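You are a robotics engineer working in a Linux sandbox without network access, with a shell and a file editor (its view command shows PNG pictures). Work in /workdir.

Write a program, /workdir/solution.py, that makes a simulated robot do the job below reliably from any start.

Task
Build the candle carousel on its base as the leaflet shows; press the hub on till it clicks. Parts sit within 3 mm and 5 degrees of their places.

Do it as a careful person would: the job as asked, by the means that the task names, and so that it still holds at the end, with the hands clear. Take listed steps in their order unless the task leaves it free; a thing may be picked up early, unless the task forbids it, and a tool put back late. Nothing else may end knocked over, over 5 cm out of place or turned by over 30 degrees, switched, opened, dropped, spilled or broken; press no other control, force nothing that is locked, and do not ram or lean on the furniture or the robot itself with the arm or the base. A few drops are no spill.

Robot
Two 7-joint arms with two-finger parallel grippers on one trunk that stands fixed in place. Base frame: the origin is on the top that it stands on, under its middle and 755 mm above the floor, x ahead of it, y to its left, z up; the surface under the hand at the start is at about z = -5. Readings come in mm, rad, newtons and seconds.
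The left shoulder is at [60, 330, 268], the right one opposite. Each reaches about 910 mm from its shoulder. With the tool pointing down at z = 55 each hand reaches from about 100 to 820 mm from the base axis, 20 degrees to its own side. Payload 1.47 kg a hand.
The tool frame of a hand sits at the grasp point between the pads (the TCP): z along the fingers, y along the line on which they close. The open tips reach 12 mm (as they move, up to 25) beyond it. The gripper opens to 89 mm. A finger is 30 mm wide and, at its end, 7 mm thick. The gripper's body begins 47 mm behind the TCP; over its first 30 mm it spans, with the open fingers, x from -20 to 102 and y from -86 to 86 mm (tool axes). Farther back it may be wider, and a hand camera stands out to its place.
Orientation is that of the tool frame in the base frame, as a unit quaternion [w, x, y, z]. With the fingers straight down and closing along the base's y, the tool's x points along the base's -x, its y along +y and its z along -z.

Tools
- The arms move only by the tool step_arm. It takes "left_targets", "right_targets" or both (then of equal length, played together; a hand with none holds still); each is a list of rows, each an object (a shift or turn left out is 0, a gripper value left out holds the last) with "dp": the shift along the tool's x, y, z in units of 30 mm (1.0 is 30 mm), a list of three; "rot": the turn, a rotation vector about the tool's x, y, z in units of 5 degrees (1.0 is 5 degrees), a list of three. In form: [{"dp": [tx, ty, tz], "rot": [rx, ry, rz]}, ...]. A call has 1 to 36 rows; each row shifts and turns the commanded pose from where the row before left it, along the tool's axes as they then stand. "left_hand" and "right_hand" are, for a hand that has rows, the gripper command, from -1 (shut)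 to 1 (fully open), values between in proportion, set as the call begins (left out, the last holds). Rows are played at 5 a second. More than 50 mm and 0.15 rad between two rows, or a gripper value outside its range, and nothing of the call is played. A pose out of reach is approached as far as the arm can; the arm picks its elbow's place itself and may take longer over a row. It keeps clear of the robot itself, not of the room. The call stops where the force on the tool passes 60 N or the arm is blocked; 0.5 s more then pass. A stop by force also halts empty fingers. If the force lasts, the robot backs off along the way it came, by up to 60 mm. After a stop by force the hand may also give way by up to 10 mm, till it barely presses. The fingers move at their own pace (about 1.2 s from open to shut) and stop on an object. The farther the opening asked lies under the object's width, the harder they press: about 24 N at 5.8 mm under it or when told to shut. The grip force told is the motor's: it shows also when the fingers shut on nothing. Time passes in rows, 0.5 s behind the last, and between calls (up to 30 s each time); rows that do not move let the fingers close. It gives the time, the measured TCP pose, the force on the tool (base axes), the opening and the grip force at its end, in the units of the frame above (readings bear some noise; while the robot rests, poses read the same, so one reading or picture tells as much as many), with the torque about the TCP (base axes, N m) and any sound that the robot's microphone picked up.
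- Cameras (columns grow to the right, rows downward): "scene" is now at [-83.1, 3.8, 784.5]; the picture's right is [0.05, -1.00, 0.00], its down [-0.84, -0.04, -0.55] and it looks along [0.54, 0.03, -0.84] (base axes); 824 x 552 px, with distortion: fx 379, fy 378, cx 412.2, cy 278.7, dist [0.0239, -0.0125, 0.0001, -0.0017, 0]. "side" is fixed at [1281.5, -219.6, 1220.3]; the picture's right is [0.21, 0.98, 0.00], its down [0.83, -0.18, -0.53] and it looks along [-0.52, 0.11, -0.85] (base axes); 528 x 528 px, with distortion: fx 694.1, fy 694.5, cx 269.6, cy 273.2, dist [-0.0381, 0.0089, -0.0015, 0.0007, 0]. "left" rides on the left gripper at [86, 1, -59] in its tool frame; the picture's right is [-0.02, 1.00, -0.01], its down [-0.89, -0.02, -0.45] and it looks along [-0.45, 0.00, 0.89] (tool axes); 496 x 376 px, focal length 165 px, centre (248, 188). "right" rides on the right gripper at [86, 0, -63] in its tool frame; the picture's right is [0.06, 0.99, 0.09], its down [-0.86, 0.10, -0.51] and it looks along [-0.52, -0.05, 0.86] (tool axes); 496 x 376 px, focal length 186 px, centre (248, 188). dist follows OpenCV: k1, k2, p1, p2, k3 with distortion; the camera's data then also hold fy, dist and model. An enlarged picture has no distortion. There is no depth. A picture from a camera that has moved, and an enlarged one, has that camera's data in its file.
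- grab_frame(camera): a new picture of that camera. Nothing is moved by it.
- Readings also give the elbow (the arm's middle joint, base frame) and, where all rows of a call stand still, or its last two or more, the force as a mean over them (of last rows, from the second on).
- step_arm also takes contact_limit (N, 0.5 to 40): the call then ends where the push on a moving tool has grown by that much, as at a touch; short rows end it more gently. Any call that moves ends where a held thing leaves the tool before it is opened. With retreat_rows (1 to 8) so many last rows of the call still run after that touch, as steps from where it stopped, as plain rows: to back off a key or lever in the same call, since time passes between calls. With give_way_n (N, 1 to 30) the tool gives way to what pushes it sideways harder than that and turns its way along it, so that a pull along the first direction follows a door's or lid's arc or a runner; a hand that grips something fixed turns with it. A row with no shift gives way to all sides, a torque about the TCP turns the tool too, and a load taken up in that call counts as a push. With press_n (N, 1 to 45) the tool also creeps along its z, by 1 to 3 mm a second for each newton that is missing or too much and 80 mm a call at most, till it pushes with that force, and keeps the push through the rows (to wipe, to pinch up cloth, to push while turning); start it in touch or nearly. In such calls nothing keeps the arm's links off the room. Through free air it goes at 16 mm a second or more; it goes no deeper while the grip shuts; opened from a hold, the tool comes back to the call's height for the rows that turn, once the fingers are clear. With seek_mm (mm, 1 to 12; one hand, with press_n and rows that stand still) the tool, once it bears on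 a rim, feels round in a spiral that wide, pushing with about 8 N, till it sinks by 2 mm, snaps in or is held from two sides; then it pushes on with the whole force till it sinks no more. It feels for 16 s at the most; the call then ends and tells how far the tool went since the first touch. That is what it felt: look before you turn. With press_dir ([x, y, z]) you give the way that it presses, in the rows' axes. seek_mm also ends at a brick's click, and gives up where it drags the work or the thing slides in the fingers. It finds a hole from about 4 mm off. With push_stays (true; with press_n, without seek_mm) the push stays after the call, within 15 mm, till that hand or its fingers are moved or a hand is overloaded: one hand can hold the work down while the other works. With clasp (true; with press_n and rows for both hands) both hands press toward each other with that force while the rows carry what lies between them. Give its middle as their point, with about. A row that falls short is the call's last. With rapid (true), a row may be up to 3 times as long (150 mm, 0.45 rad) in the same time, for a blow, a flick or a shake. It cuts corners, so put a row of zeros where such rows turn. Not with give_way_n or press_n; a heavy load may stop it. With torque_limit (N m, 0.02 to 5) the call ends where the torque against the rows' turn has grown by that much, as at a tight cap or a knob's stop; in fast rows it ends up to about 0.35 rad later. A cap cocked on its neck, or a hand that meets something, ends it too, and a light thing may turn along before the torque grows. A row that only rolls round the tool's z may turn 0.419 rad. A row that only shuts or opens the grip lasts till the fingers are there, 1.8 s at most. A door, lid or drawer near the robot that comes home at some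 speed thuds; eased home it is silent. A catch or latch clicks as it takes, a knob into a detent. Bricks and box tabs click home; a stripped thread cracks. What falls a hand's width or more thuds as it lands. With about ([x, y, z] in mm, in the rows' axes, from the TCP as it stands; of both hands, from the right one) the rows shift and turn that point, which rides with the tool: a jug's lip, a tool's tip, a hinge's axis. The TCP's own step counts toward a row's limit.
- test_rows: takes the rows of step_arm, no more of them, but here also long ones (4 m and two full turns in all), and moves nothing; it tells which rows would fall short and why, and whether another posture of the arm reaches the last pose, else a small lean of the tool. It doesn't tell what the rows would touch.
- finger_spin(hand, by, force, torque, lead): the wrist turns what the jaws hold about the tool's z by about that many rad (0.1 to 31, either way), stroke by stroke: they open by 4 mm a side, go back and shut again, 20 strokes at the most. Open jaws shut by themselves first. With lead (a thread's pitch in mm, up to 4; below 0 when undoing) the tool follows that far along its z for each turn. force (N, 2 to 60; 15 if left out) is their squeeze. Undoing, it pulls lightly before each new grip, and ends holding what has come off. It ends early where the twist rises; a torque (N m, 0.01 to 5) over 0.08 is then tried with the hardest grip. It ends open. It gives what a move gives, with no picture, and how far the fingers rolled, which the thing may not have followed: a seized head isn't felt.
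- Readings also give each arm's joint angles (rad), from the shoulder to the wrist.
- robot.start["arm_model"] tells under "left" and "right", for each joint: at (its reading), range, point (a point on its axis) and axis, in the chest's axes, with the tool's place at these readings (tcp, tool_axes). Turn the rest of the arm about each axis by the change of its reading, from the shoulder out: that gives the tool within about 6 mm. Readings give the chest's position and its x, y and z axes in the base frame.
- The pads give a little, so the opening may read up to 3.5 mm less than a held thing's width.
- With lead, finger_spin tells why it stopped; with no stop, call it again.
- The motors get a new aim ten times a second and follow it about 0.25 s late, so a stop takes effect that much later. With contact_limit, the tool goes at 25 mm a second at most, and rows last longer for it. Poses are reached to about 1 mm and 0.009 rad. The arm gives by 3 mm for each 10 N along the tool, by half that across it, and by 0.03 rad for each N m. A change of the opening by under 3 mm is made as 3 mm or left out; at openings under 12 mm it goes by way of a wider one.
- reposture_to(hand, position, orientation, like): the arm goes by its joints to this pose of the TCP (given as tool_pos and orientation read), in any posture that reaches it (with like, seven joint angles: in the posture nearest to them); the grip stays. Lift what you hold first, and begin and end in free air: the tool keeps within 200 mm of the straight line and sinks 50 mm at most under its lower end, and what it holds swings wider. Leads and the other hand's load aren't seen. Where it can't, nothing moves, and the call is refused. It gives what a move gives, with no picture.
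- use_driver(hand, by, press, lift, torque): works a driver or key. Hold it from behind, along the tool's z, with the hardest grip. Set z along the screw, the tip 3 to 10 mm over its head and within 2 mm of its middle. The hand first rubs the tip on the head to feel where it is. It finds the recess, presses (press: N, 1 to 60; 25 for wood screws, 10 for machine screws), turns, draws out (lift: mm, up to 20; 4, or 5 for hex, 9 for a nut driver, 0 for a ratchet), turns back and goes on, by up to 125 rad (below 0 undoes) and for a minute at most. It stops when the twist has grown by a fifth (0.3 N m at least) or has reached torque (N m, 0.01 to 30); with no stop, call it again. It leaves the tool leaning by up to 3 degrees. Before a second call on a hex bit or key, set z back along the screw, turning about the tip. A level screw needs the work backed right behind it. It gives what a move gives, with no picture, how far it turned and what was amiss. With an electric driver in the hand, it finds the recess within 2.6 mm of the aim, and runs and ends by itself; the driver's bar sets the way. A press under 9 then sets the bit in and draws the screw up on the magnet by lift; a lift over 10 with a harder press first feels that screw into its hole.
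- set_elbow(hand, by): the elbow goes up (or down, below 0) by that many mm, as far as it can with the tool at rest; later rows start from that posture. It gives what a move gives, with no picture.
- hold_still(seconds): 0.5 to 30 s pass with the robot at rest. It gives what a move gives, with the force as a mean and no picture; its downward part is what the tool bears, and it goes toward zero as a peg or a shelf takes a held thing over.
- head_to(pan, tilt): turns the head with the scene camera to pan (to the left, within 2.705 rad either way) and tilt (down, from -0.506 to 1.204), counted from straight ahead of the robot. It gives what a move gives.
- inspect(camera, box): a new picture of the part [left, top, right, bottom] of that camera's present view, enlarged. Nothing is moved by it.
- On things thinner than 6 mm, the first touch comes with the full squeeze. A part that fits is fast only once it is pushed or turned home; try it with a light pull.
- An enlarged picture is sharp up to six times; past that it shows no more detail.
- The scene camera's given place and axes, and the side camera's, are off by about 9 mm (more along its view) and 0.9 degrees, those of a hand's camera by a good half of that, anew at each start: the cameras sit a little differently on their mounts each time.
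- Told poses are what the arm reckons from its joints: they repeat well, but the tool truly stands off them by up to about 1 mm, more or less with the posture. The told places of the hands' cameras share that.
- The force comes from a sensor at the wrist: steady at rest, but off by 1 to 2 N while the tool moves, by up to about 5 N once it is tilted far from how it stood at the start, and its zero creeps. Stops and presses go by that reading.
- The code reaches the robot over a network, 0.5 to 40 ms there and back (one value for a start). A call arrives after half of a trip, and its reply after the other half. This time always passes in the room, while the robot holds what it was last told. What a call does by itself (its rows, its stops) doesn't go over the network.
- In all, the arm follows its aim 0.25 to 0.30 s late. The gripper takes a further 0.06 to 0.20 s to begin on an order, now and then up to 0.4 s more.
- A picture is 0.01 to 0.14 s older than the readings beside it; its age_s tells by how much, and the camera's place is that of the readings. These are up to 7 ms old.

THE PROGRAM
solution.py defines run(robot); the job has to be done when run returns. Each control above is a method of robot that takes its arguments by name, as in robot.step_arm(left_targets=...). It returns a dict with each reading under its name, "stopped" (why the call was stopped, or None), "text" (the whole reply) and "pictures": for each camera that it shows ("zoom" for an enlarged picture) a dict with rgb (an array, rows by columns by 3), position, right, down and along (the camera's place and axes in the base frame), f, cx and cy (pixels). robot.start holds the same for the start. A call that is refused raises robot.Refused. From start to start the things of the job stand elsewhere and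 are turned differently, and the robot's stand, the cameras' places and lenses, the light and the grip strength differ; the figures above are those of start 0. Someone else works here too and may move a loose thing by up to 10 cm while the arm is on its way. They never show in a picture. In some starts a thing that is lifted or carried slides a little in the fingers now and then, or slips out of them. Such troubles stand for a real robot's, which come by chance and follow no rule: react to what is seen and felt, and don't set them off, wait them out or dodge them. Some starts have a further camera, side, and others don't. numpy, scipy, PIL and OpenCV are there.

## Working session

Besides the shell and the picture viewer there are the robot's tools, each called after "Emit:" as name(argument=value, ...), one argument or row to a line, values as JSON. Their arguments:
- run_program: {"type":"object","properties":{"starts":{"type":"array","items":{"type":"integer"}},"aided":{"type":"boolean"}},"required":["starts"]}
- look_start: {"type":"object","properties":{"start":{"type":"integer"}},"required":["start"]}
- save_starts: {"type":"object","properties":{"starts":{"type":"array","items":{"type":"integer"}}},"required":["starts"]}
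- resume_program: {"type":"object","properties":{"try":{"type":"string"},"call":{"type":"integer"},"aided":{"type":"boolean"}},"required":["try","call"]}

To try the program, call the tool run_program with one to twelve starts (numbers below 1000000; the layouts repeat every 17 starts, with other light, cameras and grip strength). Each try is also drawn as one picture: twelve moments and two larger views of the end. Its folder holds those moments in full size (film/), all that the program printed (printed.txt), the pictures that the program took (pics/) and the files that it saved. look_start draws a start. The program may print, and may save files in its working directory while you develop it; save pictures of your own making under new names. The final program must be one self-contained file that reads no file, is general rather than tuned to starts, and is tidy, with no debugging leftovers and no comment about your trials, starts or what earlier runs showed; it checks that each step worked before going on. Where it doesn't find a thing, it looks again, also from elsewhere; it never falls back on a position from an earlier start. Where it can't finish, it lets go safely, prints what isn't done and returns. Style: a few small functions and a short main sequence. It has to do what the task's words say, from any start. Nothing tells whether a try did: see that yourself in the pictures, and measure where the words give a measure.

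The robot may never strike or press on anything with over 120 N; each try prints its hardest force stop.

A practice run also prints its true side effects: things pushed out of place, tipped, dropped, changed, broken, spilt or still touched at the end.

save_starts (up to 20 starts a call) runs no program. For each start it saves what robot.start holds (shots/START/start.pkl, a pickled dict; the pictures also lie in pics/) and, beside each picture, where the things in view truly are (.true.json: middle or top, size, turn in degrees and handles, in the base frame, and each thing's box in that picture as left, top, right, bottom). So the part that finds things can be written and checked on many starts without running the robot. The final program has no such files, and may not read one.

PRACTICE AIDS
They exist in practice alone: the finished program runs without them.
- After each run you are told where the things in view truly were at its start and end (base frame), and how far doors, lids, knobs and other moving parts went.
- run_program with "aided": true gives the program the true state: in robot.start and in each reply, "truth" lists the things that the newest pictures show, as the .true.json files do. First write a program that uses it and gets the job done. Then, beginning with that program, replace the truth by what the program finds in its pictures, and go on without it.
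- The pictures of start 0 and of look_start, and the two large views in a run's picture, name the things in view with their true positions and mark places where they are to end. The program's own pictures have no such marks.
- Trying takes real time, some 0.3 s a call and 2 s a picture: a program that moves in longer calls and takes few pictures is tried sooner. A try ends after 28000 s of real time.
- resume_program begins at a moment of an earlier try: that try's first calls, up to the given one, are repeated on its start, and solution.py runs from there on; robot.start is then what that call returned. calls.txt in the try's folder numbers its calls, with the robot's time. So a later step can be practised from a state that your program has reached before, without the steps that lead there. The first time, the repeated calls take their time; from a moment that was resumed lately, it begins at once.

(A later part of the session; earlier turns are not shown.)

```bash
cd /workdir/dev; cat src/e_arm.py src/f_shop.py
```

```text
# ---------------------------------------------------------------- the robot

PARKED = np.array([0.7, -0.3, -0.5, 0.9, 0.0, 1.2, 0.0])
# The links as (link, from, to, radius), measured from the shoulder with all joints at zero.
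LINKS = [(0, (0, 0, 0), (0, -28, 0), 48), (1, (0, 0, 0), (0, 78, 0), 48), (1, (0, 78, 0), (0, 65, 115), 47),
         (1, (0, 65, 115), (0, 0, 150), 47), (2, (0, 0, 150), (0, 0, 215), 46), (2, (0, 0, 215), (52, 0, 293), 48),
         (3, (52, -65, 293), (52, 65, 293), 48), (3, (15, 0, 340), (-25, 0, 430), 75),
         (4, (-25, 0, 430), (-25, 0, 520), 46), (4, (-25, 0, 520), (-25, -55, 590), 42),
         (5, (-25, -55, 635), (-25, 30, 635), 46), (5, (-25, 0, 635), (-101, 0, 625), 46),
         (5, (-101, 0, 625), (-101, 0, 690), 44)]
# The gripper's body and camera as (from, to, radius) in the tool frame.
BODY = [((-7, -40, -60), (-7, 40, -60), 15), ((16, -40, -60), (16, 40, -60), 15), ((3, -27, -82), (3, 27, -82), 30),
        ((2, -18, -112), (2, 18, -112), 35), ((0, -10, -148), (0, 10, -148), 41),
        ((-45, -6, -95), (-45, 6, -95), 18), ((-45, -6, -112), (-45, 6, -112), 18),
        ((-40, 0, -168), (-42, 0, -168), 17), ((93, 0, -80), (93, 0, -84), 23), ((40, 0, -125), (90, 0, -100), 15)]


def finger_tip(gap):
    """How far the finger tips reach beyond the TCP."""
    return np.sqrt(55 ** 2 - (gap / 2 - 8.2) ** 2) - 29.4


@functools.cache
def gripper_balls(gap):
    tip, inner = finger_tip(gap), gap / 2
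    joint, knuckle = (0, inner + 12, tip - 46), (0, 53 + 0.36 * gap, -38 - 0.3 * gap)
    finger = [((-12, inner + 3.5, tip - back), (12, inner + 3.5, tip - back), 3.5) for back in (3.5, 9, 17, 26, 36)]
    finger += [((0, inner + 6, tip - 15), joint, 8), (joint, knuckle, 10), (knuckle, (0, 40, -80), 11)]
    balls = np.vstack([string_of_balls(*row, 1.2) for row in finger])
    return np.vstack([balls, balls * (1, -1, 1, 1), *(string_of_balls(*row) for row in BODY)])


class Camera:
    """Where a camera sits on what carries it, and how that differs from what is told."""

    def __init__(self, name, picture, carrier=STILL):
        self.name, self.whole, self.mount = name, view_of(picture), STILL
        self.offset = inv(carrier) @ self.whole.pose

    def box_round(self, carrier, point, radius):
        """The part of the picture that shows so much round the point."""
        view = self.whole
        view.pose = carrier @ self.offset @ self.mount
        depth = max((point - view.eye) @ view.pose[:3, 2], 1)
        half = view.size * np.clip(radius * view.focal / depth / view.size[1], 1 / 12, 1 / 2)
        centre = np.clip(view.project(point), half, view.size - half)
        return np.r_[centre - half, centre + half].round().astype(int).tolist()


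class Arm:
    """One arm: its geometry, its latest readings and what it holds."""

    def __init__(self, robot, side):
        start, model = robot.start, robot.start['arm_model'][side]
        chest = pose_of(start['chest position'], np.transpose(start['chest axes']))
        self.robot, self.side = robot, side
        self.load, self.grip, self.hold, self.clicked = None, None, None, False
        self.pivots, self.axes = place_points(chest, model['point']), unit(model['axis'] @ chest[:3, :3].T)
        self.at, self.limits = np.array(model['at']), np.transpose(model['range'])
        self.tool = chest @ pose_of(model['tcp'], np.transpose(model['tool_axes']))
        self.screws = np.zeros((7, 4, 4))
        self.screws[:, :3, :3] = np.cross(np.eye(3), self.axes[:, None])
        self.screws[:, :3, 3] = np.cross(self.pivots, self.axes)
        straight = inv(self.frames(np.zeros(7))) @ pose_of(self.shoulder)
        strings = [(link, string_of_balls(*place_points(straight[link], [a, b]), r)) for link, a, b, r in LINKS]
        self.link_of = np.concatenate([[link] * len(balls) for link, balls in strings])
        self.link_balls = np.vstack([balls for _, balls in strings])
        self.note(start)
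        self.camera = Camera(side, start['pictures'][side], self.pose)

    @property
    def shoulder(self):
        return self.pivots[0]

    @property
    def parked(self):
        return abs(self.joints - PARKED)[:4].max() < 0.25

    def frames(self, joints):
        """How each link has moved from where the model has it."""
        angles = (joints - self.at)[..., None, None]
        steps = STILL + np.sin(angles) * self.screws + (1 - np.cos(angles)) * (self.screws @ self.screws)
        return np.stack(list(itertools.accumulate(np.moveaxis(steps, -3, 0), np.matmul)), -3)

    def tool_at(self, joints):
        return self.frames(joints)[..., 6, :, :] @ self.tool

    def links_at(self, joints):
        frames = self.frames(joints)[..., self.link_of, :, :]
        return place_points(frames, self.link_balls[:, None, :3])[..., 0, :], self.link_balls[:, 3]

    def hand_at(self, poses, gap=None):
        balls = gripper_balls(round(self.gap if gap is None else gap))
        return place_points(poses, balls[:, :3]), balls[:, 3]

    def balls(self):
        return Balls(*map(np.concatenate, zip(self.links_at(self.joints), self.hand_at(self.pose))))

    def first_guess(self, poses, swing):
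        """Rough joint angles for tool poses, with the elbow swung out by so much."""
        wrists = place_points(poses, [(0, 0, -200)])[:, 0] - self.shoulder
        joints = np.tile([0, 0.3, swing, 1.6, 0, 1.3, 0], (len(poses), 1))
        joints[:, 0] = np.arctan2(wrists[:, 1], wrists[:, 0]) * self.axes[0, 2] - 0.7 * swing
        relative = inv(self.tool_at(joints)) @ poses
        roll = np.arctan2(relative[:, 1, 0] - relative[:, 0, 1], relative[:, 0, 0] + relative[:, 1, 1])
        joints[:, 6] = roll * (self.axes[6] @ self.tool[:3, 2])
        return joints

    def solve(self, poses, joints):
        """Joint angles for tool poses, found from the given ones, and which of them reach."""
        joints, busy = joints.copy(), np.ones(len(poses), bool)
        for _ in range(16):
            if not busy.any():
                break
            frames = self.frames(joints[busy])
            tools = frames[:, 6] @ self.tool
            axes = (frames[..., :3, :3] @ self.axes[..., None])[..., 0]
            levers = tools[:, None, :3, 3] - place_points(frames, self.pivots[:, None])[..., 0, :]
            slopes = np.dstack([np.cross(axes, levers) / 300, axes])
            slopes[:, 2] = 0
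            error = np.c_[(poses[busy] - tools)[:, :3, 3] / 300, rotation_vector(poses[busy] @ inv(tools))]
            step = (slopes @ np.linalg.solve(slopes.swapaxes(1, 2) @ slopes + 1e-3 * np.eye(6), error[..., None]))
            joints[busy] += (step / np.maximum(1, 1.5 * abs(step).max(1, keepdims=True)))[..., 0]
            busy[busy] = abs(error).max(1) > 0.005
        within = ((joints > self.limits[0] + 0.08) & (joints < self.limits[1] - 0.08)).all(1)
        return joints, ~busy & within & (joints[:, 3] > 0.6) & (abs(joints[:, 4]) < 2.2)

    def note(self, reply):
        """Takes in the readings of a reply; returns why the call was stopped, if it was."""
        w, x, y, z = reply[f'{self.side}_orientation']
        self.pose = pose_of(reply[f'{self.side}_tool_pos'], Rotation.from_quat([x, y, z, w]).as_matrix())
        self.joints, self.gap = np.array(reply[f'{self.side}_joint angles']), reply[f'{self.side}_finger_gap']
        self.clicked |= any(sound in reply.get('text', '').partition('heard')[2] for sound in ('snap', 'click'))
        if self.load:
            self.load.pose = self.pose @ inv(self.hold)
        return reply.get('stopped')

    def step(self, rows, **options):
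        return self.note(self.robot.step_arm(**{f'{self.side}_targets': rows}, **options))

    def rest(self):
        self.note(self.robot.hold_still(seconds=0.5))

    def set_gap(self, gap):
        self.step([{}], **{f'{self.side}_hand': float(np.clip(gap / 44.5 - 1, -1, 1))})

    def glide(self, target, pace=20.0, **options):
        """Moves the tool straight to the target, pace mm a row; returns why it stopped short, if it did."""
        way, swing = (target - self.pose)[:3, 3], rotation_vector(inv(self.pose) @ target)
        count = int(np.ceil(max(norm(way) / pace, norm(swing) / 0.08, 1)))
        axes = self.pose[:3, :3] @ Rotation.from_rotvec(np.outer(np.arange(count) / count, swing)).as_matrix()
        rows = [{'dp': dp.tolist(), 'rot': (np.degrees(swing) / count / 5).tolist()} for dp in way @ axes / count / 30]
        stops = (self.step(rows[first:first + 36], **options) for first in range(0, count, 36))
        return next(filter(None, stops), None)

    def swing(self, joints, target=None):
        """Turns the joints evenly to these angles, in short legs, and ends exactly at the target."""
        legs = int(np.ceil(max(1, *abs(joints - self.joints) / (0.9, 0.9, 1.2, 1.0, 1.6, 1.6, 3.0))))
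        for leg, angles in enumerate(np.linspace(self.joints, joints, legs + 1)[1:], 1):
            pose = target if leg == legs and target is not None else self.tool_at(angles)
            x, y, z, w = Rotation.from_matrix(pose[:3, :3]).as_quat().tolist()
            try:
                stopped = self.note(self.robot.reposture_to(hand=self.side, position=pose[:3, 3].tolist(),
                                                            orientation=[w, x, y, z], like=angles.tolist()))
            except self.robot.Refused as refusal:
                raise Setback(f'the {self.side} arm cannot go there: {refusal}') from refusal
            if stopped:
                raise Setback(stopped)


# ---------------------------------------------------------------- moving clear of things

FAR = 40.0
SWINGS = 0.0, -0.6, 0.6


class Shop:
    """The robot and what it knows of its surroundings."""

    def __init__(self, robot):
        self.robot, self.arms = robot, [Arm(robot, side) for side in ('right', 'left')]
        self.things, self.built, self.head = [], [], None
        self.floor = 7.0

    def the(self, kind):
        return next(thing for thing in self.things if thing.kind == kind and (kind not in PARTS or thing in self.built))

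    def loose(self, kind):
        return [thing for thing in self.things if thing.kind == kind and thing not in self.built]

    def besides(self, *things):
        return [thing for thing in self.things if thing not in things]

    def arms_by_distance(self, thing):
        return sorted(self.arms, key=lambda arm: norm(arm.shoulder - thing.middle))

    def floor_at(self, point):
        mat = self.the('mat')
        on_mat = mat.shape.gaps(mat.local(np.array([[*point[:2], self.floor - 1]])))[0] < 0
        return self.floor if on_mat else self.floor - MAT_THICKNESS

    def gaps(self, centres, radii, things):
        """For each cluster of balls, how far it stays from the table and from each thing."""
        lows = centres[..., 2] - radii
        columns = [lows.min(1) - (self.floor - MAT_THICKNESS)]
        for thing in things:
            top = place_points(thing.pose, thing.shape.corners)[:, 2].max()
            rows, balls = np.nonzero(lows < top + FAR)
            close = norm(centres[rows, balls] - thing.middle, axis=1) - radii[balls] < thing.shape.radius + FAR / 2
            rows, balls, column = rows[close], balls[close], np.full(len(centres), FAR)
            for part in np.array_split(np.arange(len(rows)), 1 + len(rows) // 8000):
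                gaps = thing.shape.gaps(thing.local(centres[rows[part], balls[part]])) - radii[balls[part]]
                np.minimum.at(column, rows[part], gaps)
            columns.append(column)
        return np.array(columns).T


def crowding(gaps, least, fade):
    """What it costs to come so near to things; endless where a gap is under the least."""
    return np.where(gaps.min(1) < least, np.inf, 3 * np.exp(-np.maximum(gaps, 0) / fade).sum(1))


def strain(shop, arm, joints, reached):
    """What each posture costs for being near a limit, stretched out or close to something."""
    cost, ok = np.full(len(joints), np.inf), joints[reached]
    tall = [thing for thing in shop.things if thing is not arm.load and thing.kind not in ('mat', 'holder')]
    cost[reached] = (crowding(shop.gaps(*arm.links_at(ok), tall), 0, 10) + 3 * np.exp((0.6 - ok[:, 3]) / 0.15)
                     + 3 * np.exp((abs(ok[:, 6]) - 3) / 0.1) + 3 * np.exp(-abs(ok[:, 5]) / 0.15) + 0.5 * abs(ok[:, 2]))
    return cost


def postures(shop, arm, poses):
    """The easiest joint angles for each tool pose, and their cost."""
    joints, cost = np.zeros((len(poses), 7)), np.full(len(poses), np.inf)
    for swing in SWINGS:
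        rows = np.flatnonzero(cost > 0.5 * abs(swing) + 0.2)
        if len(rows):
            found, reached = arm.solve(poses[rows], arm.first_guess(poses[rows], swing))
            costs = strain(shop, arm, found, reached)
            better = costs < cost[rows]
            joints[rows[better]], cost[rows[better]] = found[better], costs[better]
    return joints, cost


def route_cost(shop, arm, route):
    path = np.vstack([np.linspace(a, b, 30)[1:] for a, b in itertools.pairwise(route)])
    tools = arm.tool_at(path)
    clusters = [arm.links_at(path), arm.hand_at(tools)]
    if arm.load:
        skin = arm.load.shape.skin
        clusters.append((place_points(tools @ inv(arm.hold), skin), np.full(len(skin), 2.0)))
    centres, radii = zip(*clusters)
    gaps = shop.gaps(np.hstack(centres), np.concatenate(radii), shop.besides(arm.load))
    weights = norm(np.diff(tools[:, :3, 3], axis=0), axis=1)
    return (30 * max(0, -gaps[1:].min()) + weights @ np.exp(-np.maximum(gaps[1:], 0) / 9).sum(1) / 4
            + weights.sum() / 150), gaps[3:].min()


def travel(shop, arm, joints, target=None):
    """Takes the arm to a posture, tipping it back at the shoulder on the way where things are near."""
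    if joints is not PARKED:
        park(shop, *(other for other in shop.arms if other is not arm))
    back, routes = np.eye(7)[1], []
    for first, last in itertools.product((0, 0.15, 0.35, 0.7), repeat=2):
        ways = [arm.joints - first * back] * bool(first) + [joints - last * back] * bool(last)
        cost, gap = route_cost(shop, arm, [arm.joints, *ways, joints])
        routes.append((cost + len(ways), gap, ways))
        if gap >= FAR / 2 and not ways:
            break
    _, gap, ways = min(routes, key=lambda route: route[0])
    if gap < -2:
        raise Setback(f'there is no clear way for the {arm.side} arm')
    for way in ways:
        arm.swing(way)
    arm.swing(joints, target)


def park(shop, *arms):
    for arm in arms:
        if not arm.parked:
            travel(shop, arm, PARKED)
```

```bash
cd /workdir/dev; cat src/g_find.py src/h_plan.py
```

```text
# ---------------------------------------------------------------- finding things

TABLE = np.array([0.0, -900.0]), np.array([950.0, 650.0])
BORNE_OUT = 0.45


def picture(shop, camera, box):
    zoom = shop.robot.inspect(camera=camera.name, box=box)['pictures']['zoom']
    return view_of(zoom, camera.mount, [arm.balls() for arm in shop.arms])


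def hand_picture(shop, arm, point, radius):
    arm.rest()
    return picture(shop, arm.camera, arm.camera.box_round(arm.pose, point, radius))


def head_picture(shop, point, radius):
    return picture(shop, shop.head, shop.head.box_round(STILL, point, radius))


def head_tiles(shop):
    """Enlarged pictures from the head that cover the mat and the table round it."""
    park(shop, *shop.arms)
    mat, whole = shop.the('mat'), shop.head.whole
    border = mat.shape.corners + np.sign(mat.shape.corners) * (110, 170, 0)
    pixels = np.clip(whole.project(place_points(mat.pose, border)), 0, whole.size)
    low, high, size = pixels.min(0), pixels.max(0), whole.size // 3
    counts = np.ceil((high - low) / (size - 6)).astype(int)
    starts = [np.linspace(a, max(a, b), n).astype(int) for a, b, n in zip(low, high - size, counts)]
    return [picture(shop, shop.head, np.r_[corner, corner + size].tolist()) for corner in itertools.product(*starts)]


def look(shop, arm, thing, radius, reach=250, earlier=(), roll_weight=0.0, steep=(15, 35, 50)):
    """A picture by the hand camera, from a side that shows the thing well and differs from the earlier ones."""
    sides = np.array([pose_of(thing.middle) @ turn('z', round_) @ turn('y', off) @ shift(z=reach) @ turn('x', 180)
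                      for off in steep for round_ in range(0, 360, 30)])
    skin = place_points(thing.pose, thing.shape.skin)
    screens = [other for other in shop.besides(thing) if other.kind not in ('mat', 'holder')]
    costs = np.array([8 * np.any([other.hides(side[:3, 3], skin) for other in screens], 0).mean()
                      + sum(max(0, 55 - degrees_between(side[:3, 2], thing.middle - view.eye)) / 8 for view in earlier)
                      for side in sides])
    cameras = (sides[:, None] @ np.array([turn('z', roll) for roll in range(0, 360, 45)])).reshape(-1, 4, 4)
    tools = cameras @ inv(arm.camera.offset)
    joints, strains = postures(shop, arm, tools)
    costs = np.repeat(costs, 8) + strains + abs(joints - arm.joints) @ (0.5, 0.5, 0.3, 0.3, 0.3, 0.3, 0.25)
    for view in earlier:
        costs += roll_weight * np.maximum(0, 2 - norm(rotation_vector(inv(view.pose) @ cameras), axis=1))
    rows = np.flatnonzero(np.isfinite(costs))
    costs[rows] += 3 * crowding(shop.gaps(*arm.hand_at(tools[rows]), shop.things), 18, 10)
    best = costs.argmin()
    if not np.isfinite(costs[best]):
        raise Setback(f'the {arm.side} hand cannot get a look at the {thing.kind}')
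    travel(shop, arm, joints[best], tools[best])
    return hand_picture(shop, arm, thing.middle, radius)


def find_mat(views, floor):
    above = from_above(views, floor, *TABLE, 3.0)
    mask = (likeness(above.level(1.5)[0], 'mat') > 0.8).astype(np.uint8)
    count, labels, sizes, _ = cv2.connectedComponentsWithStats(cv2.morphologyEx(mask, cv2.MORPH_OPEN, np.ones((3, 3))))
    if count < 2:
        raise Setback('the mat is not to be seen')
    points = floor_grid(floor, *TABLE, 3.0)[labels == 1 + sizes[1:, cv2.CC_STAT_AREA].argmax()]
    (x, y), (length, width), angle = cv2.minAreaRect(points[:, :2].astype(np.float32))
    if length < width:
        length, width, angle = width, length, angle + 90
    shape = Shape(('mat', box(-length / 2, length / 2, -width / 2, width / 2, -MAT_THICKNESS, 0)))
    return Thing('mat', shift(x, y, floor) @ turn('z', angle), shape)


def find_large(shop, kind, views, floor):
    """The base or the easel in the head's pictures."""
    chart = Chart(views, floor, *TABLE, slack=6.0)
    candidates = chart.search(kind, 8, near(shop.the('mat').middle, 450))
    for thing in candidates:
        fit([thing], views, leeway((12, 12, 6), (0, 0, 12)), 12)
        thing.score = agreement(thing, views, reach=2)
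    best = max(candidates, key=lambda thing: thing.score, default=None)
    return best if best and best.score > 0.3 else None


def spot_parts(shop, views, wanted, centre, reach, least):
    """Parts of the wanted kinds that pictures from one place show besides the known things."""
    low, high = centre[:2] - reach - 100, centre[:2] + reach + 100
    low, high = np.maximum(low, TABLE[0] - 50), np.minimum(high, TABLE[1] + 50)
    known = [thing for thing in shop.things if thing.kind != 'mat']
    chart = Chart(views, shop.floor, low, high, known)
    candidates = [thing for kind, count in wanted.items() if count > 0
                  for thing in chart.search(kind, 6 + 3 * count, near(centre, reach))]
    return pick_out(candidates, from_above(views, shop.floor, low, high, 0.75), known, least)


def take_stock(shop, views):
    """Notes the parts and holders that the head sees: first the plain ones, then those partly hidden."""
    for least in 0.55, 0.45:
        wanted = {kind: count - sum(thing.kind == kind for thing in shop.things)
                  for kind, count in {**PARTS, 'holder': 10}.items()}
        for thing in spot_parts(shop, views, wanted, shop.the('mat').middle, 500, least):
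            if wanted[thing.kind] > 0:
                wanted[thing.kind] -= 1
                shop.things.append(thing)


def is_new(shop, thing):
    return all(norm(other.middle - thing.middle) > 0.4 * thing.shape.radius + 6
               for other in shop.things if other.kind == thing.kind)


def locate(shop, guess, views):
    """The pose near the guess that the close views bear out best, and the holders round it."""
    candidates, holders = [guess.copy()], []
    for view in views:
        chart = Chart([view], shop.floor_at(guess.middle), guess.middle[:2] - 220, guess.middle[:2] + 220)
        candidates += chart.search(guess.kind, 5, near(guess.middle, 25))
        holders += chart.search('holder', 3, near(guess.middle, 60))
    for thing in candidates:
        settle(thing, views, shop.things, 9)
    candidates = [thing for thing in candidates if is_new(shop, thing)] or [guess.copy()]
    best = max(candidates, key=lambda thing: thing.score)
    rolls = (0, 180, -25, 25) if best.kind == 'vane' else (0,)
    variants = [best.copy(best.pose @ shift(z=6) @ turn('x', roll) @ shift(z=-6)) for roll in rolls]
    return max(variants, key=lambda thing: settle(thing, views, shop.things, 4)), holders


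def refit_neighbours(shop, part, views, holders):
    """Corrects the things near the part from the same close views."""
    for thing in [*shop.besides(part, shop.the('base'), shop.the('easel'), *shop.built), *holders]:
        if thing.kind == 'mat':
            fit([thing], views, leeway((6, 6, 0), 0), 8, shop.things)
        elif any(view.shows(thing.middle) for view in views):
            moved = thing.copy()
            if settle(moved, views, shop.besides(thing), 8) > BORNE_OUT:
                thing.pose = moved.pose
                if thing in holders and is_new(shop, thing):
                    shop.things.append(thing)


def study(shop, guess):
    """Looks closely at a supposed part from two sides; returns it with those views if it is there."""
    if guess not in shop.things:
        shop.things.append(guess)
    arm, views = shop.arms_by_distance(guess)[0], []
    for _ in range(2):
        views.append(look(shop, arm, guess, max(75, guess.shape.radius + 30), earlier=views))
    shop.things.remove(guess)
    part, holders = locate(shop, guess, views)
    if part.score < BORNE_OUT or not is_new(shop, part):
        return None, views
    part.failures = guess.failures
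    shop.things.append(part)
    refit_neighbours(shop, part, views, holders)
    return part, views


def sweep_points(shop):
    """Places all over the mat and the table round it."""
    mat = shop.the('mat')
    points = place_points(mat.pose, [(x, y, 0) for y in (0, -200, 200, -400, 400) for x in range(-500, 501, 250)])
    return [point for point in points if point[0] > 100 and min(norm(a.shoulder - point) for a in shop.arms) < 850]


def guesses(shop, kind):
    """Where a part of the kind may be: as known, as the head now sees it, and as the hands see it."""
    base = shop.the('base')
    yield from sorted(shop.loose(kind), key=lambda t: (t.failures, tilt_of(t.pose) > 8, distance(t.pose, base.pose)))
    yield from spot_parts(shop, head_tiles(shop), {kind: 2}, shop.the('mat').middle, 560, 0.3)[:3]
    for point in sweep_points(shop):
        spot_ = Thing('holder', pose_of(point))
        try:
            view = look(shop, shop.arms_by_distance(spot_)[0], spot_, 170, reach=380)
        except Setback:
            continue
        yield from spot_parts(shop, [view], {kind: 1}, point, 170, 0.42)[:1]


def find_part(shop, kind):
    for guess in guesses(shop, kind):
        try:
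            part, views = study(shop, guess)
        except Setback:
            shop.things = shop.besides(guess)
            continue
        if part:
            return part, views
    raise Hopeless(f'no loose {kind} is to be seen')


def calibrate(shop, arm, errors):
    """Finds how the hand camera truly sits, from several views of the base."""
    base, views = shop.the('base'), []
    for reach in 330, 260, 190, 260, 190, 330:
        try:
            views.append(look(shop, arm, base, 125, reach, views, roll_weight=1.5))
        except Setback:
            continue
        if len(views) == 2:
            fit([base], views, errors, 25)
    mount = STILL
    for reach in 14, 3:
        mount = mount @ fit([base], views, errors, reach, shop.things, mount_errors=leeway(5, 0.7))
    if not views or agreement(base, views, shop.things) < BORNE_OUT:
        raise Setback(f'the {arm.side} camera does not show the base where it should be')
    arm.camera.mount = arm.camera.mount @ mount


def aim_head(shop, things, view, errors, reach):
    """Corrects the head camera so that the things, whose places are known, appear where they are."""
    mount = fit(things, [view], leeway(0, 0), reach, shop.things, mount_errors=errors)
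    shop.head.mount = shop.head.mount @ mount
    return mount


def survey(shop):
    """Finds the mat, the base and the easel, sets the cameras right by the base and notes the parts."""
    for arm in shop.arms:
        arm.swing(PARKED)
    shop.robot.head_to(pan=-0.1, tilt=1.05)
    height, width, _ = shop.robot.start['pictures']['scene']['rgb'].shape
    shop.head = Camera('scene', shop.robot.inspect(camera='scene', box=[0, 0, width, height])['pictures']['zoom'])
    shop.things = [find_mat([shop.head.whole], shop.floor)]
    tiles = head_tiles(shop)
    base = find_large(shop, 'base', tiles, shop.floor)
    easel = find_large(shop, 'easel', tiles, shop.floor - MAT_THICKNESS)
    if not base or not easel:
        raise Setback('the base or the easel is not to be seen standing')
    shop.things += [base, easel]
    seen = base.pose
    for arm, errors in zip(shop.arms_by_distance(base), (leeway(15, (0, 0, 3)), leeway(0.7, (0, 0, 0.2)))):
        calibrate(shop, arm, errors)
    shop.floor = base.pose[2, 3]
    park(shop, *shop.arms)
    view = head_picture(shop, place_points(seen, base.shape.middle), 130)
    shop.head.mount = inv(view.pose) @ pose_of((base.pose - seen)[:3, 3]) @ view.pose
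    view.pose = view.pose @ shop.head.mount
    aim_head(shop, [base], view, leeway(12, 1), 8)
    for tile in tiles:
        tile.pose = tile.pose @ shop.head.mount
    easel.pose = shift(*(base.pose - seen)[:2, 3], shop.floor - MAT_THICKNESS - easel.pose[2, 3]) @ easel.pose
    fit([easel], tiles, leeway((12, 12, 0), (0, 0, 3)), 14)
    shop.things = [find_mat(tiles, shop.floor), base, easel]
    take_stock(shop, tiles)


# ---------------------------------------------------------------- choosing a grip

Grip = collections.namedtuple('Grip', 'pose point width early cost')
Plan = collections.namedtuple('Plan', 'cost arm grip tool')
PLAY, BACK, LIFT, HOVER, DROP = 9, 65, 60, 12, 4


def grip_at(point, width, rim, pitch=0, depth=5.0, low=0.0, spin=0, roll=0, cost=0.0):
    """The pads meet the part at a point that lies depth behind their tips and low beside their middle.

    Where they reach below the rim of the seat, the part is let go that much early.
    """
    point = np.array(point if np.ndim(point) else (0, 0, point), float)
    pose = (pose_of(point) @ turn('z', spin) @ turn('y', 180) @ turn('x', roll) @ turn('y', pitch)
            @ shift(low * np.sign(pitch), 0, depth - finger_tip(width)))
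    sunk = (depth - 3.5) * np.cos(np.radians(pitch)) + (12 - low) * np.sin(np.radians(abs(pitch))) + 3.5
    early = max(0.0, rim + 1.5 + sunk - point[2])
    return Grip(pose, point, width, early, cost + abs(pitch) / 25 + abs(wrap(roll, 90)) / 5 + early / 4)


def both_ways(*pitches):
    return sorted({way * pitch for pitch in pitches for way in (-1, 1)})


def figure_grips(height, width):
    return [grip_at(height, width, 11, pitch, 7 if abs(pitch) < 20 else 5, low, cost=0.3 + 0.2 * (pitch > 0))
            for pitch, low in ((0, 0), (15, 3), (30, 5), (45, 3), (55, 2), (65, 3), (72, 4)) for pitch in both_ways(pitch)]


GRIPS = {
    'turntable': [grip_at(81 if abs(pitch) < 60 else 72, 18, 12, pitch, 8, spin=spin)
                  for pitch in both_ways(0, 15, 30, 75) for spin in range(0, 360, 30)],
    'snowman': figure_grips(21.5, 27) + [grip_at(42, 21, 11, pitch, 6) for pitch in both_ways(0, 15, 30)],
    'fir': figure_grips(23.5, 28) + [grip_at(39.5, 24, 11, pitch, 6, cost=1) for pitch in both_ways(0, 15, 30)],
    'tealight': [grip_at(17.5, 38, 12, pitch, 6 - abs(pitch) / 20, abs(pitch) / 8) for pitch in both_ways(0, 15, 30, 45)],
    'post': [grip_at(100, 16, 12, pitch, 10 if abs(pitch) < 50 else 4) for pitch in both_ways(0, 15, 30, 45, 70, 82)],
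    'beam': [grip_at((x, 0, 6), 24, -99, pitch, 3.5 - abs(pitch) / 5, cost=abs(x) / 40)
             for x in (-40, 0, 40) for pitch in both_ways(0, 12, 25)],
    'hub': [grip_at(27, 17, -99, pitch, 9 - abs(pitch) / 5, spin=spin, cost=abs(pitch) / 25)
            for pitch in both_ways(0, 12, 25) for spin in (0, 20, 40)]
    + [grip_at(33, 17, -99, 0, 3.5, spin=spin, cost=3) for spin in (0, 20, 40)],
    'vane': [grip_at((20 - abs(pitch) / 15, 0, 6), 12, -99, pitch, depth, spin=spin, roll=roll,
                     cost=spin / 150 + (4 - depth) / 2)
             for spin in (0, 180) for pitch in both_ways(0, 15, 30) for roll in both_ways(0, 10, 20)
             for depth in (4, 2, 0) if depth or pitch]
    + [grip_at((23, 0, 6), 12, -99, 0, 3, spin=spin, roll=roll) for spin in (0, 180) for roll in (-90, 90, 180)],
}


def symmetries(kind):
    """The turns that leave a part as it is."""
    turns = [turn('z', angle) for angle in range(0, 360, PERIODS.get(kind, 360) or 15)]
    if kind in ('post', 'beam'):
        middle = pose_of(SHAPES[kind].middle)
        turns += [middle @ turn('x', 180) @ inv(middle) @ way for way in turns]
    return np.array(turns)


def handling(shop, arm, tools, gap, rise, things):
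    """The cost of each tool pose, entered along its axis and left upwards or the reverse.

    Also gives the joint angles at the two ends of that way.
    """
    back, above = tools @ shift(z=-BACK), shift(z=rise) @ tools
    cost = np.where(tools[:, 2, 2] < -0.1, 1 + tools[:, 2, 2], np.inf)
    for stop in tools, tools @ shift(z=-15), tools @ shift(z=-35), back, shift(z=rise / 2) @ tools, above:
        rows = np.flatnonzero(np.isfinite(cost))
        cost[rows] += crowding(shop.gaps(*arm.hand_at(stop[rows], gap), things), 0.3, 3) / 2
    rows, ends = np.flatnonzero(np.isfinite(cost)), np.zeros((2, len(tools), 7))
    joints, strains = postures(shop, arm, tools[rows])
    cost[rows] += strains
    for end, stop in zip(ends, (back, above)):
        end[rows], reached = arm.solve(stop[rows], joints)
        cost[rows] += strain(shop, arm, end[rows], reached) / 2
    return cost, *ends


def grip_costs(shop, arm, part, poses, grips, rise, raised=0.0):
    """For each pose of the part and each grip: the least cost of having the hand there, and the hand's pose."""
    tools = np.array(poses)[:, None, None] @ symmetries(part.kind) @ np.array([grip.pose for grip in grips])[:, None]
    tools[..., 2, 3] += np.reshape(raised, (-1, 1))
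    cost, widths = np.zeros(tools.shape[:3]), np.array([grip.width for grip in grips])
    for width in set(widths):
        some = tools[:, widths == width]
        cost[:, widths == width] = handling(shop, arm, some.reshape(-1, 4, 4), width + PLAY, rise,
                                            shop.besides(part))[0].reshape(some.shape[:3])
    return cost.min(2), np.take_along_axis(tools, cost.argmin(2)[..., None, None, None], 2)[:, :, 0]


def ways_to_take(shop, arm, part):
    """A plan for each grip with which the arm can take the part as it lies."""
    grips = GRIPS[part.kind]
    costs, tools = grip_costs(shop, arm, part, [part.pose], grips, LIFT)
    return [Plan(cost + grip.cost + arm.parked, arm, grip, tool)
            for cost, grip, tool in zip(costs[0], grips, tools[0]) if np.isfinite(cost)]


def seating_costs(shop, arm, part, grips):
    """For each grip, the least cost of putting the part into a free seat."""
    parent, seats = free_seats(shop, part.kind)
    return grip_costs(shop, arm, part, [parent.pose @ seat for seat in seats], grips, ENTRIES[part.kind] + HOVER,
                      [grip.early for grip in grips])[0].min(0)


def cheapest(plans):
    return min(plans, key=lambda plan: plan.cost, default=Plan(np.inf, None, None, None))


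def plan_direct(shop, part, takes):
    """The best of the ways to take the part for going straight to a seat."""
    return cheapest(plan._replace(cost=plan.cost + cost) for arm, plans in takes.items() if plans
                    for plan, cost in zip(plans, seating_costs(shop, arm, part, [plan.grip for plan in plans])))


def plan_with_turn(shop, part, takes):
    """The same with the rotor turned first, and by how much."""
    angle, plans = rotor_angle(shop), {}
    for by in 40, -40, 80, -80, 120, -120, 160, -160:
        set_rotor(shop, angle + by)
        plans[by] = plan_direct(shop, part, takes)
    set_rotor(shop, angle)
    by = min(plans, key=lambda key: plans[key].cost + abs(key) / 100)
    return plans[by], by


def free_spots(shop, part, count):
    """Places on the mat with room for the part, well apart."""
    mat = shop.the('mat')
    length, width, _ = mat.shape.corners.max(0) - max(40, 0.8 * part.shape.radius)
    local = np.array([(x, y, 0) for x in np.arange(-length, length, 20) for y in np.linspace(-width, width, 9)])
    points = place_points(mat.pose, local)
    column = points[:, None] + [(0, 0, 10), (0, 0, 40), (0, 0, 100)]
    room = shop.gaps(column, np.full(3, part.shape.radius + 10), shop.besides(part, mat))[:, 1:].min(1)
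    costs = norm(points - shop.the('base').middle, axis=1) / 25 + abs(local[:, 1]) / 10 - np.minimum(room, 20)
    spots = []
    for point in points[[row for row in costs.argsort() if room[row] > -0.5 * part.shape.radius]]:
        if len(spots) < count and all(norm(point - other) > 120 for other in spots):
            spots.append(point)
    return spots


def lying_places(shop, part, rests):
    """Poses in which the part could be left on the mat, with what each costs."""
    places, costs = [], []
    for point, (rank, rest) in itertools.product(free_spots(shop, part, 3), enumerate(rests)):
        for yaw in range(0, 360 if rest[0] else PERIODS.get(part.kind, 360) or 1, 40):
            places.append(pose_of(point) @ turn('z', yaw) @ resting(part.kind, *rest))
            costs.append(2.0 * rank)
    skins = place_points(np.reshape(places, (-1, 4, 4)), part.shape.skin)
    costs = costs + crowding(shop.gaps(skins, np.zeros(skins.shape[1]), shop.besides(part, shop.the('mat')))[:, 1:], 4, 8)
    return np.reshape(places, (-1, 4, 4))[np.isfinite(costs)], costs[np.isfinite(costs)]


def plan_detour(shop, part, takes):
    """The best way to lay the part down elsewhere or otherwise, so that it can then be seated; and that place."""
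    places, extra = lying_places(shop, part, RESTS[part.kind][:2])
    onward, options = np.full(len(places), np.inf), []
    for arm in shop.arms if len(places) else ():
        seatings = seating_costs(shop, arm, part, GRIPS[part.kind]) + [grip.cost for grip in GRIPS[part.kind]]
        rows = [row for row in seatings.argsort()[:24] if np.isfinite(seatings[row])]
        if rows:
            costs = grip_costs(shop, arm, part, places, [GRIPS[part.kind][row] for row in rows], LIFT)[0]
            onward = np.minimum(onward, (costs + seatings[rows]).min(1))
    good = [row for row in (onward + extra).argsort()[:24] if np.isfinite(onward[row])]
    for arm, plans in takes.items():
        plans = sorted(plans, key=lambda plan: plan.cost)[:24]
        if plans and good:
            costs = grip_costs(shop, arm, part, places[good], [plan.grip for plan in plans], LIFT, DROP)[0]
            costs += (onward + extra)[good, None] + [plan.cost for plan in plans]
            place, plan = np.unravel_index(costs.argmin(), costs.shape)
            options.append((plans[plan]._replace(cost=costs.min()), places[good[place]]))
    return min(options, key=lambda option: option[0].cost, default=(cheapest([]), None))
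```

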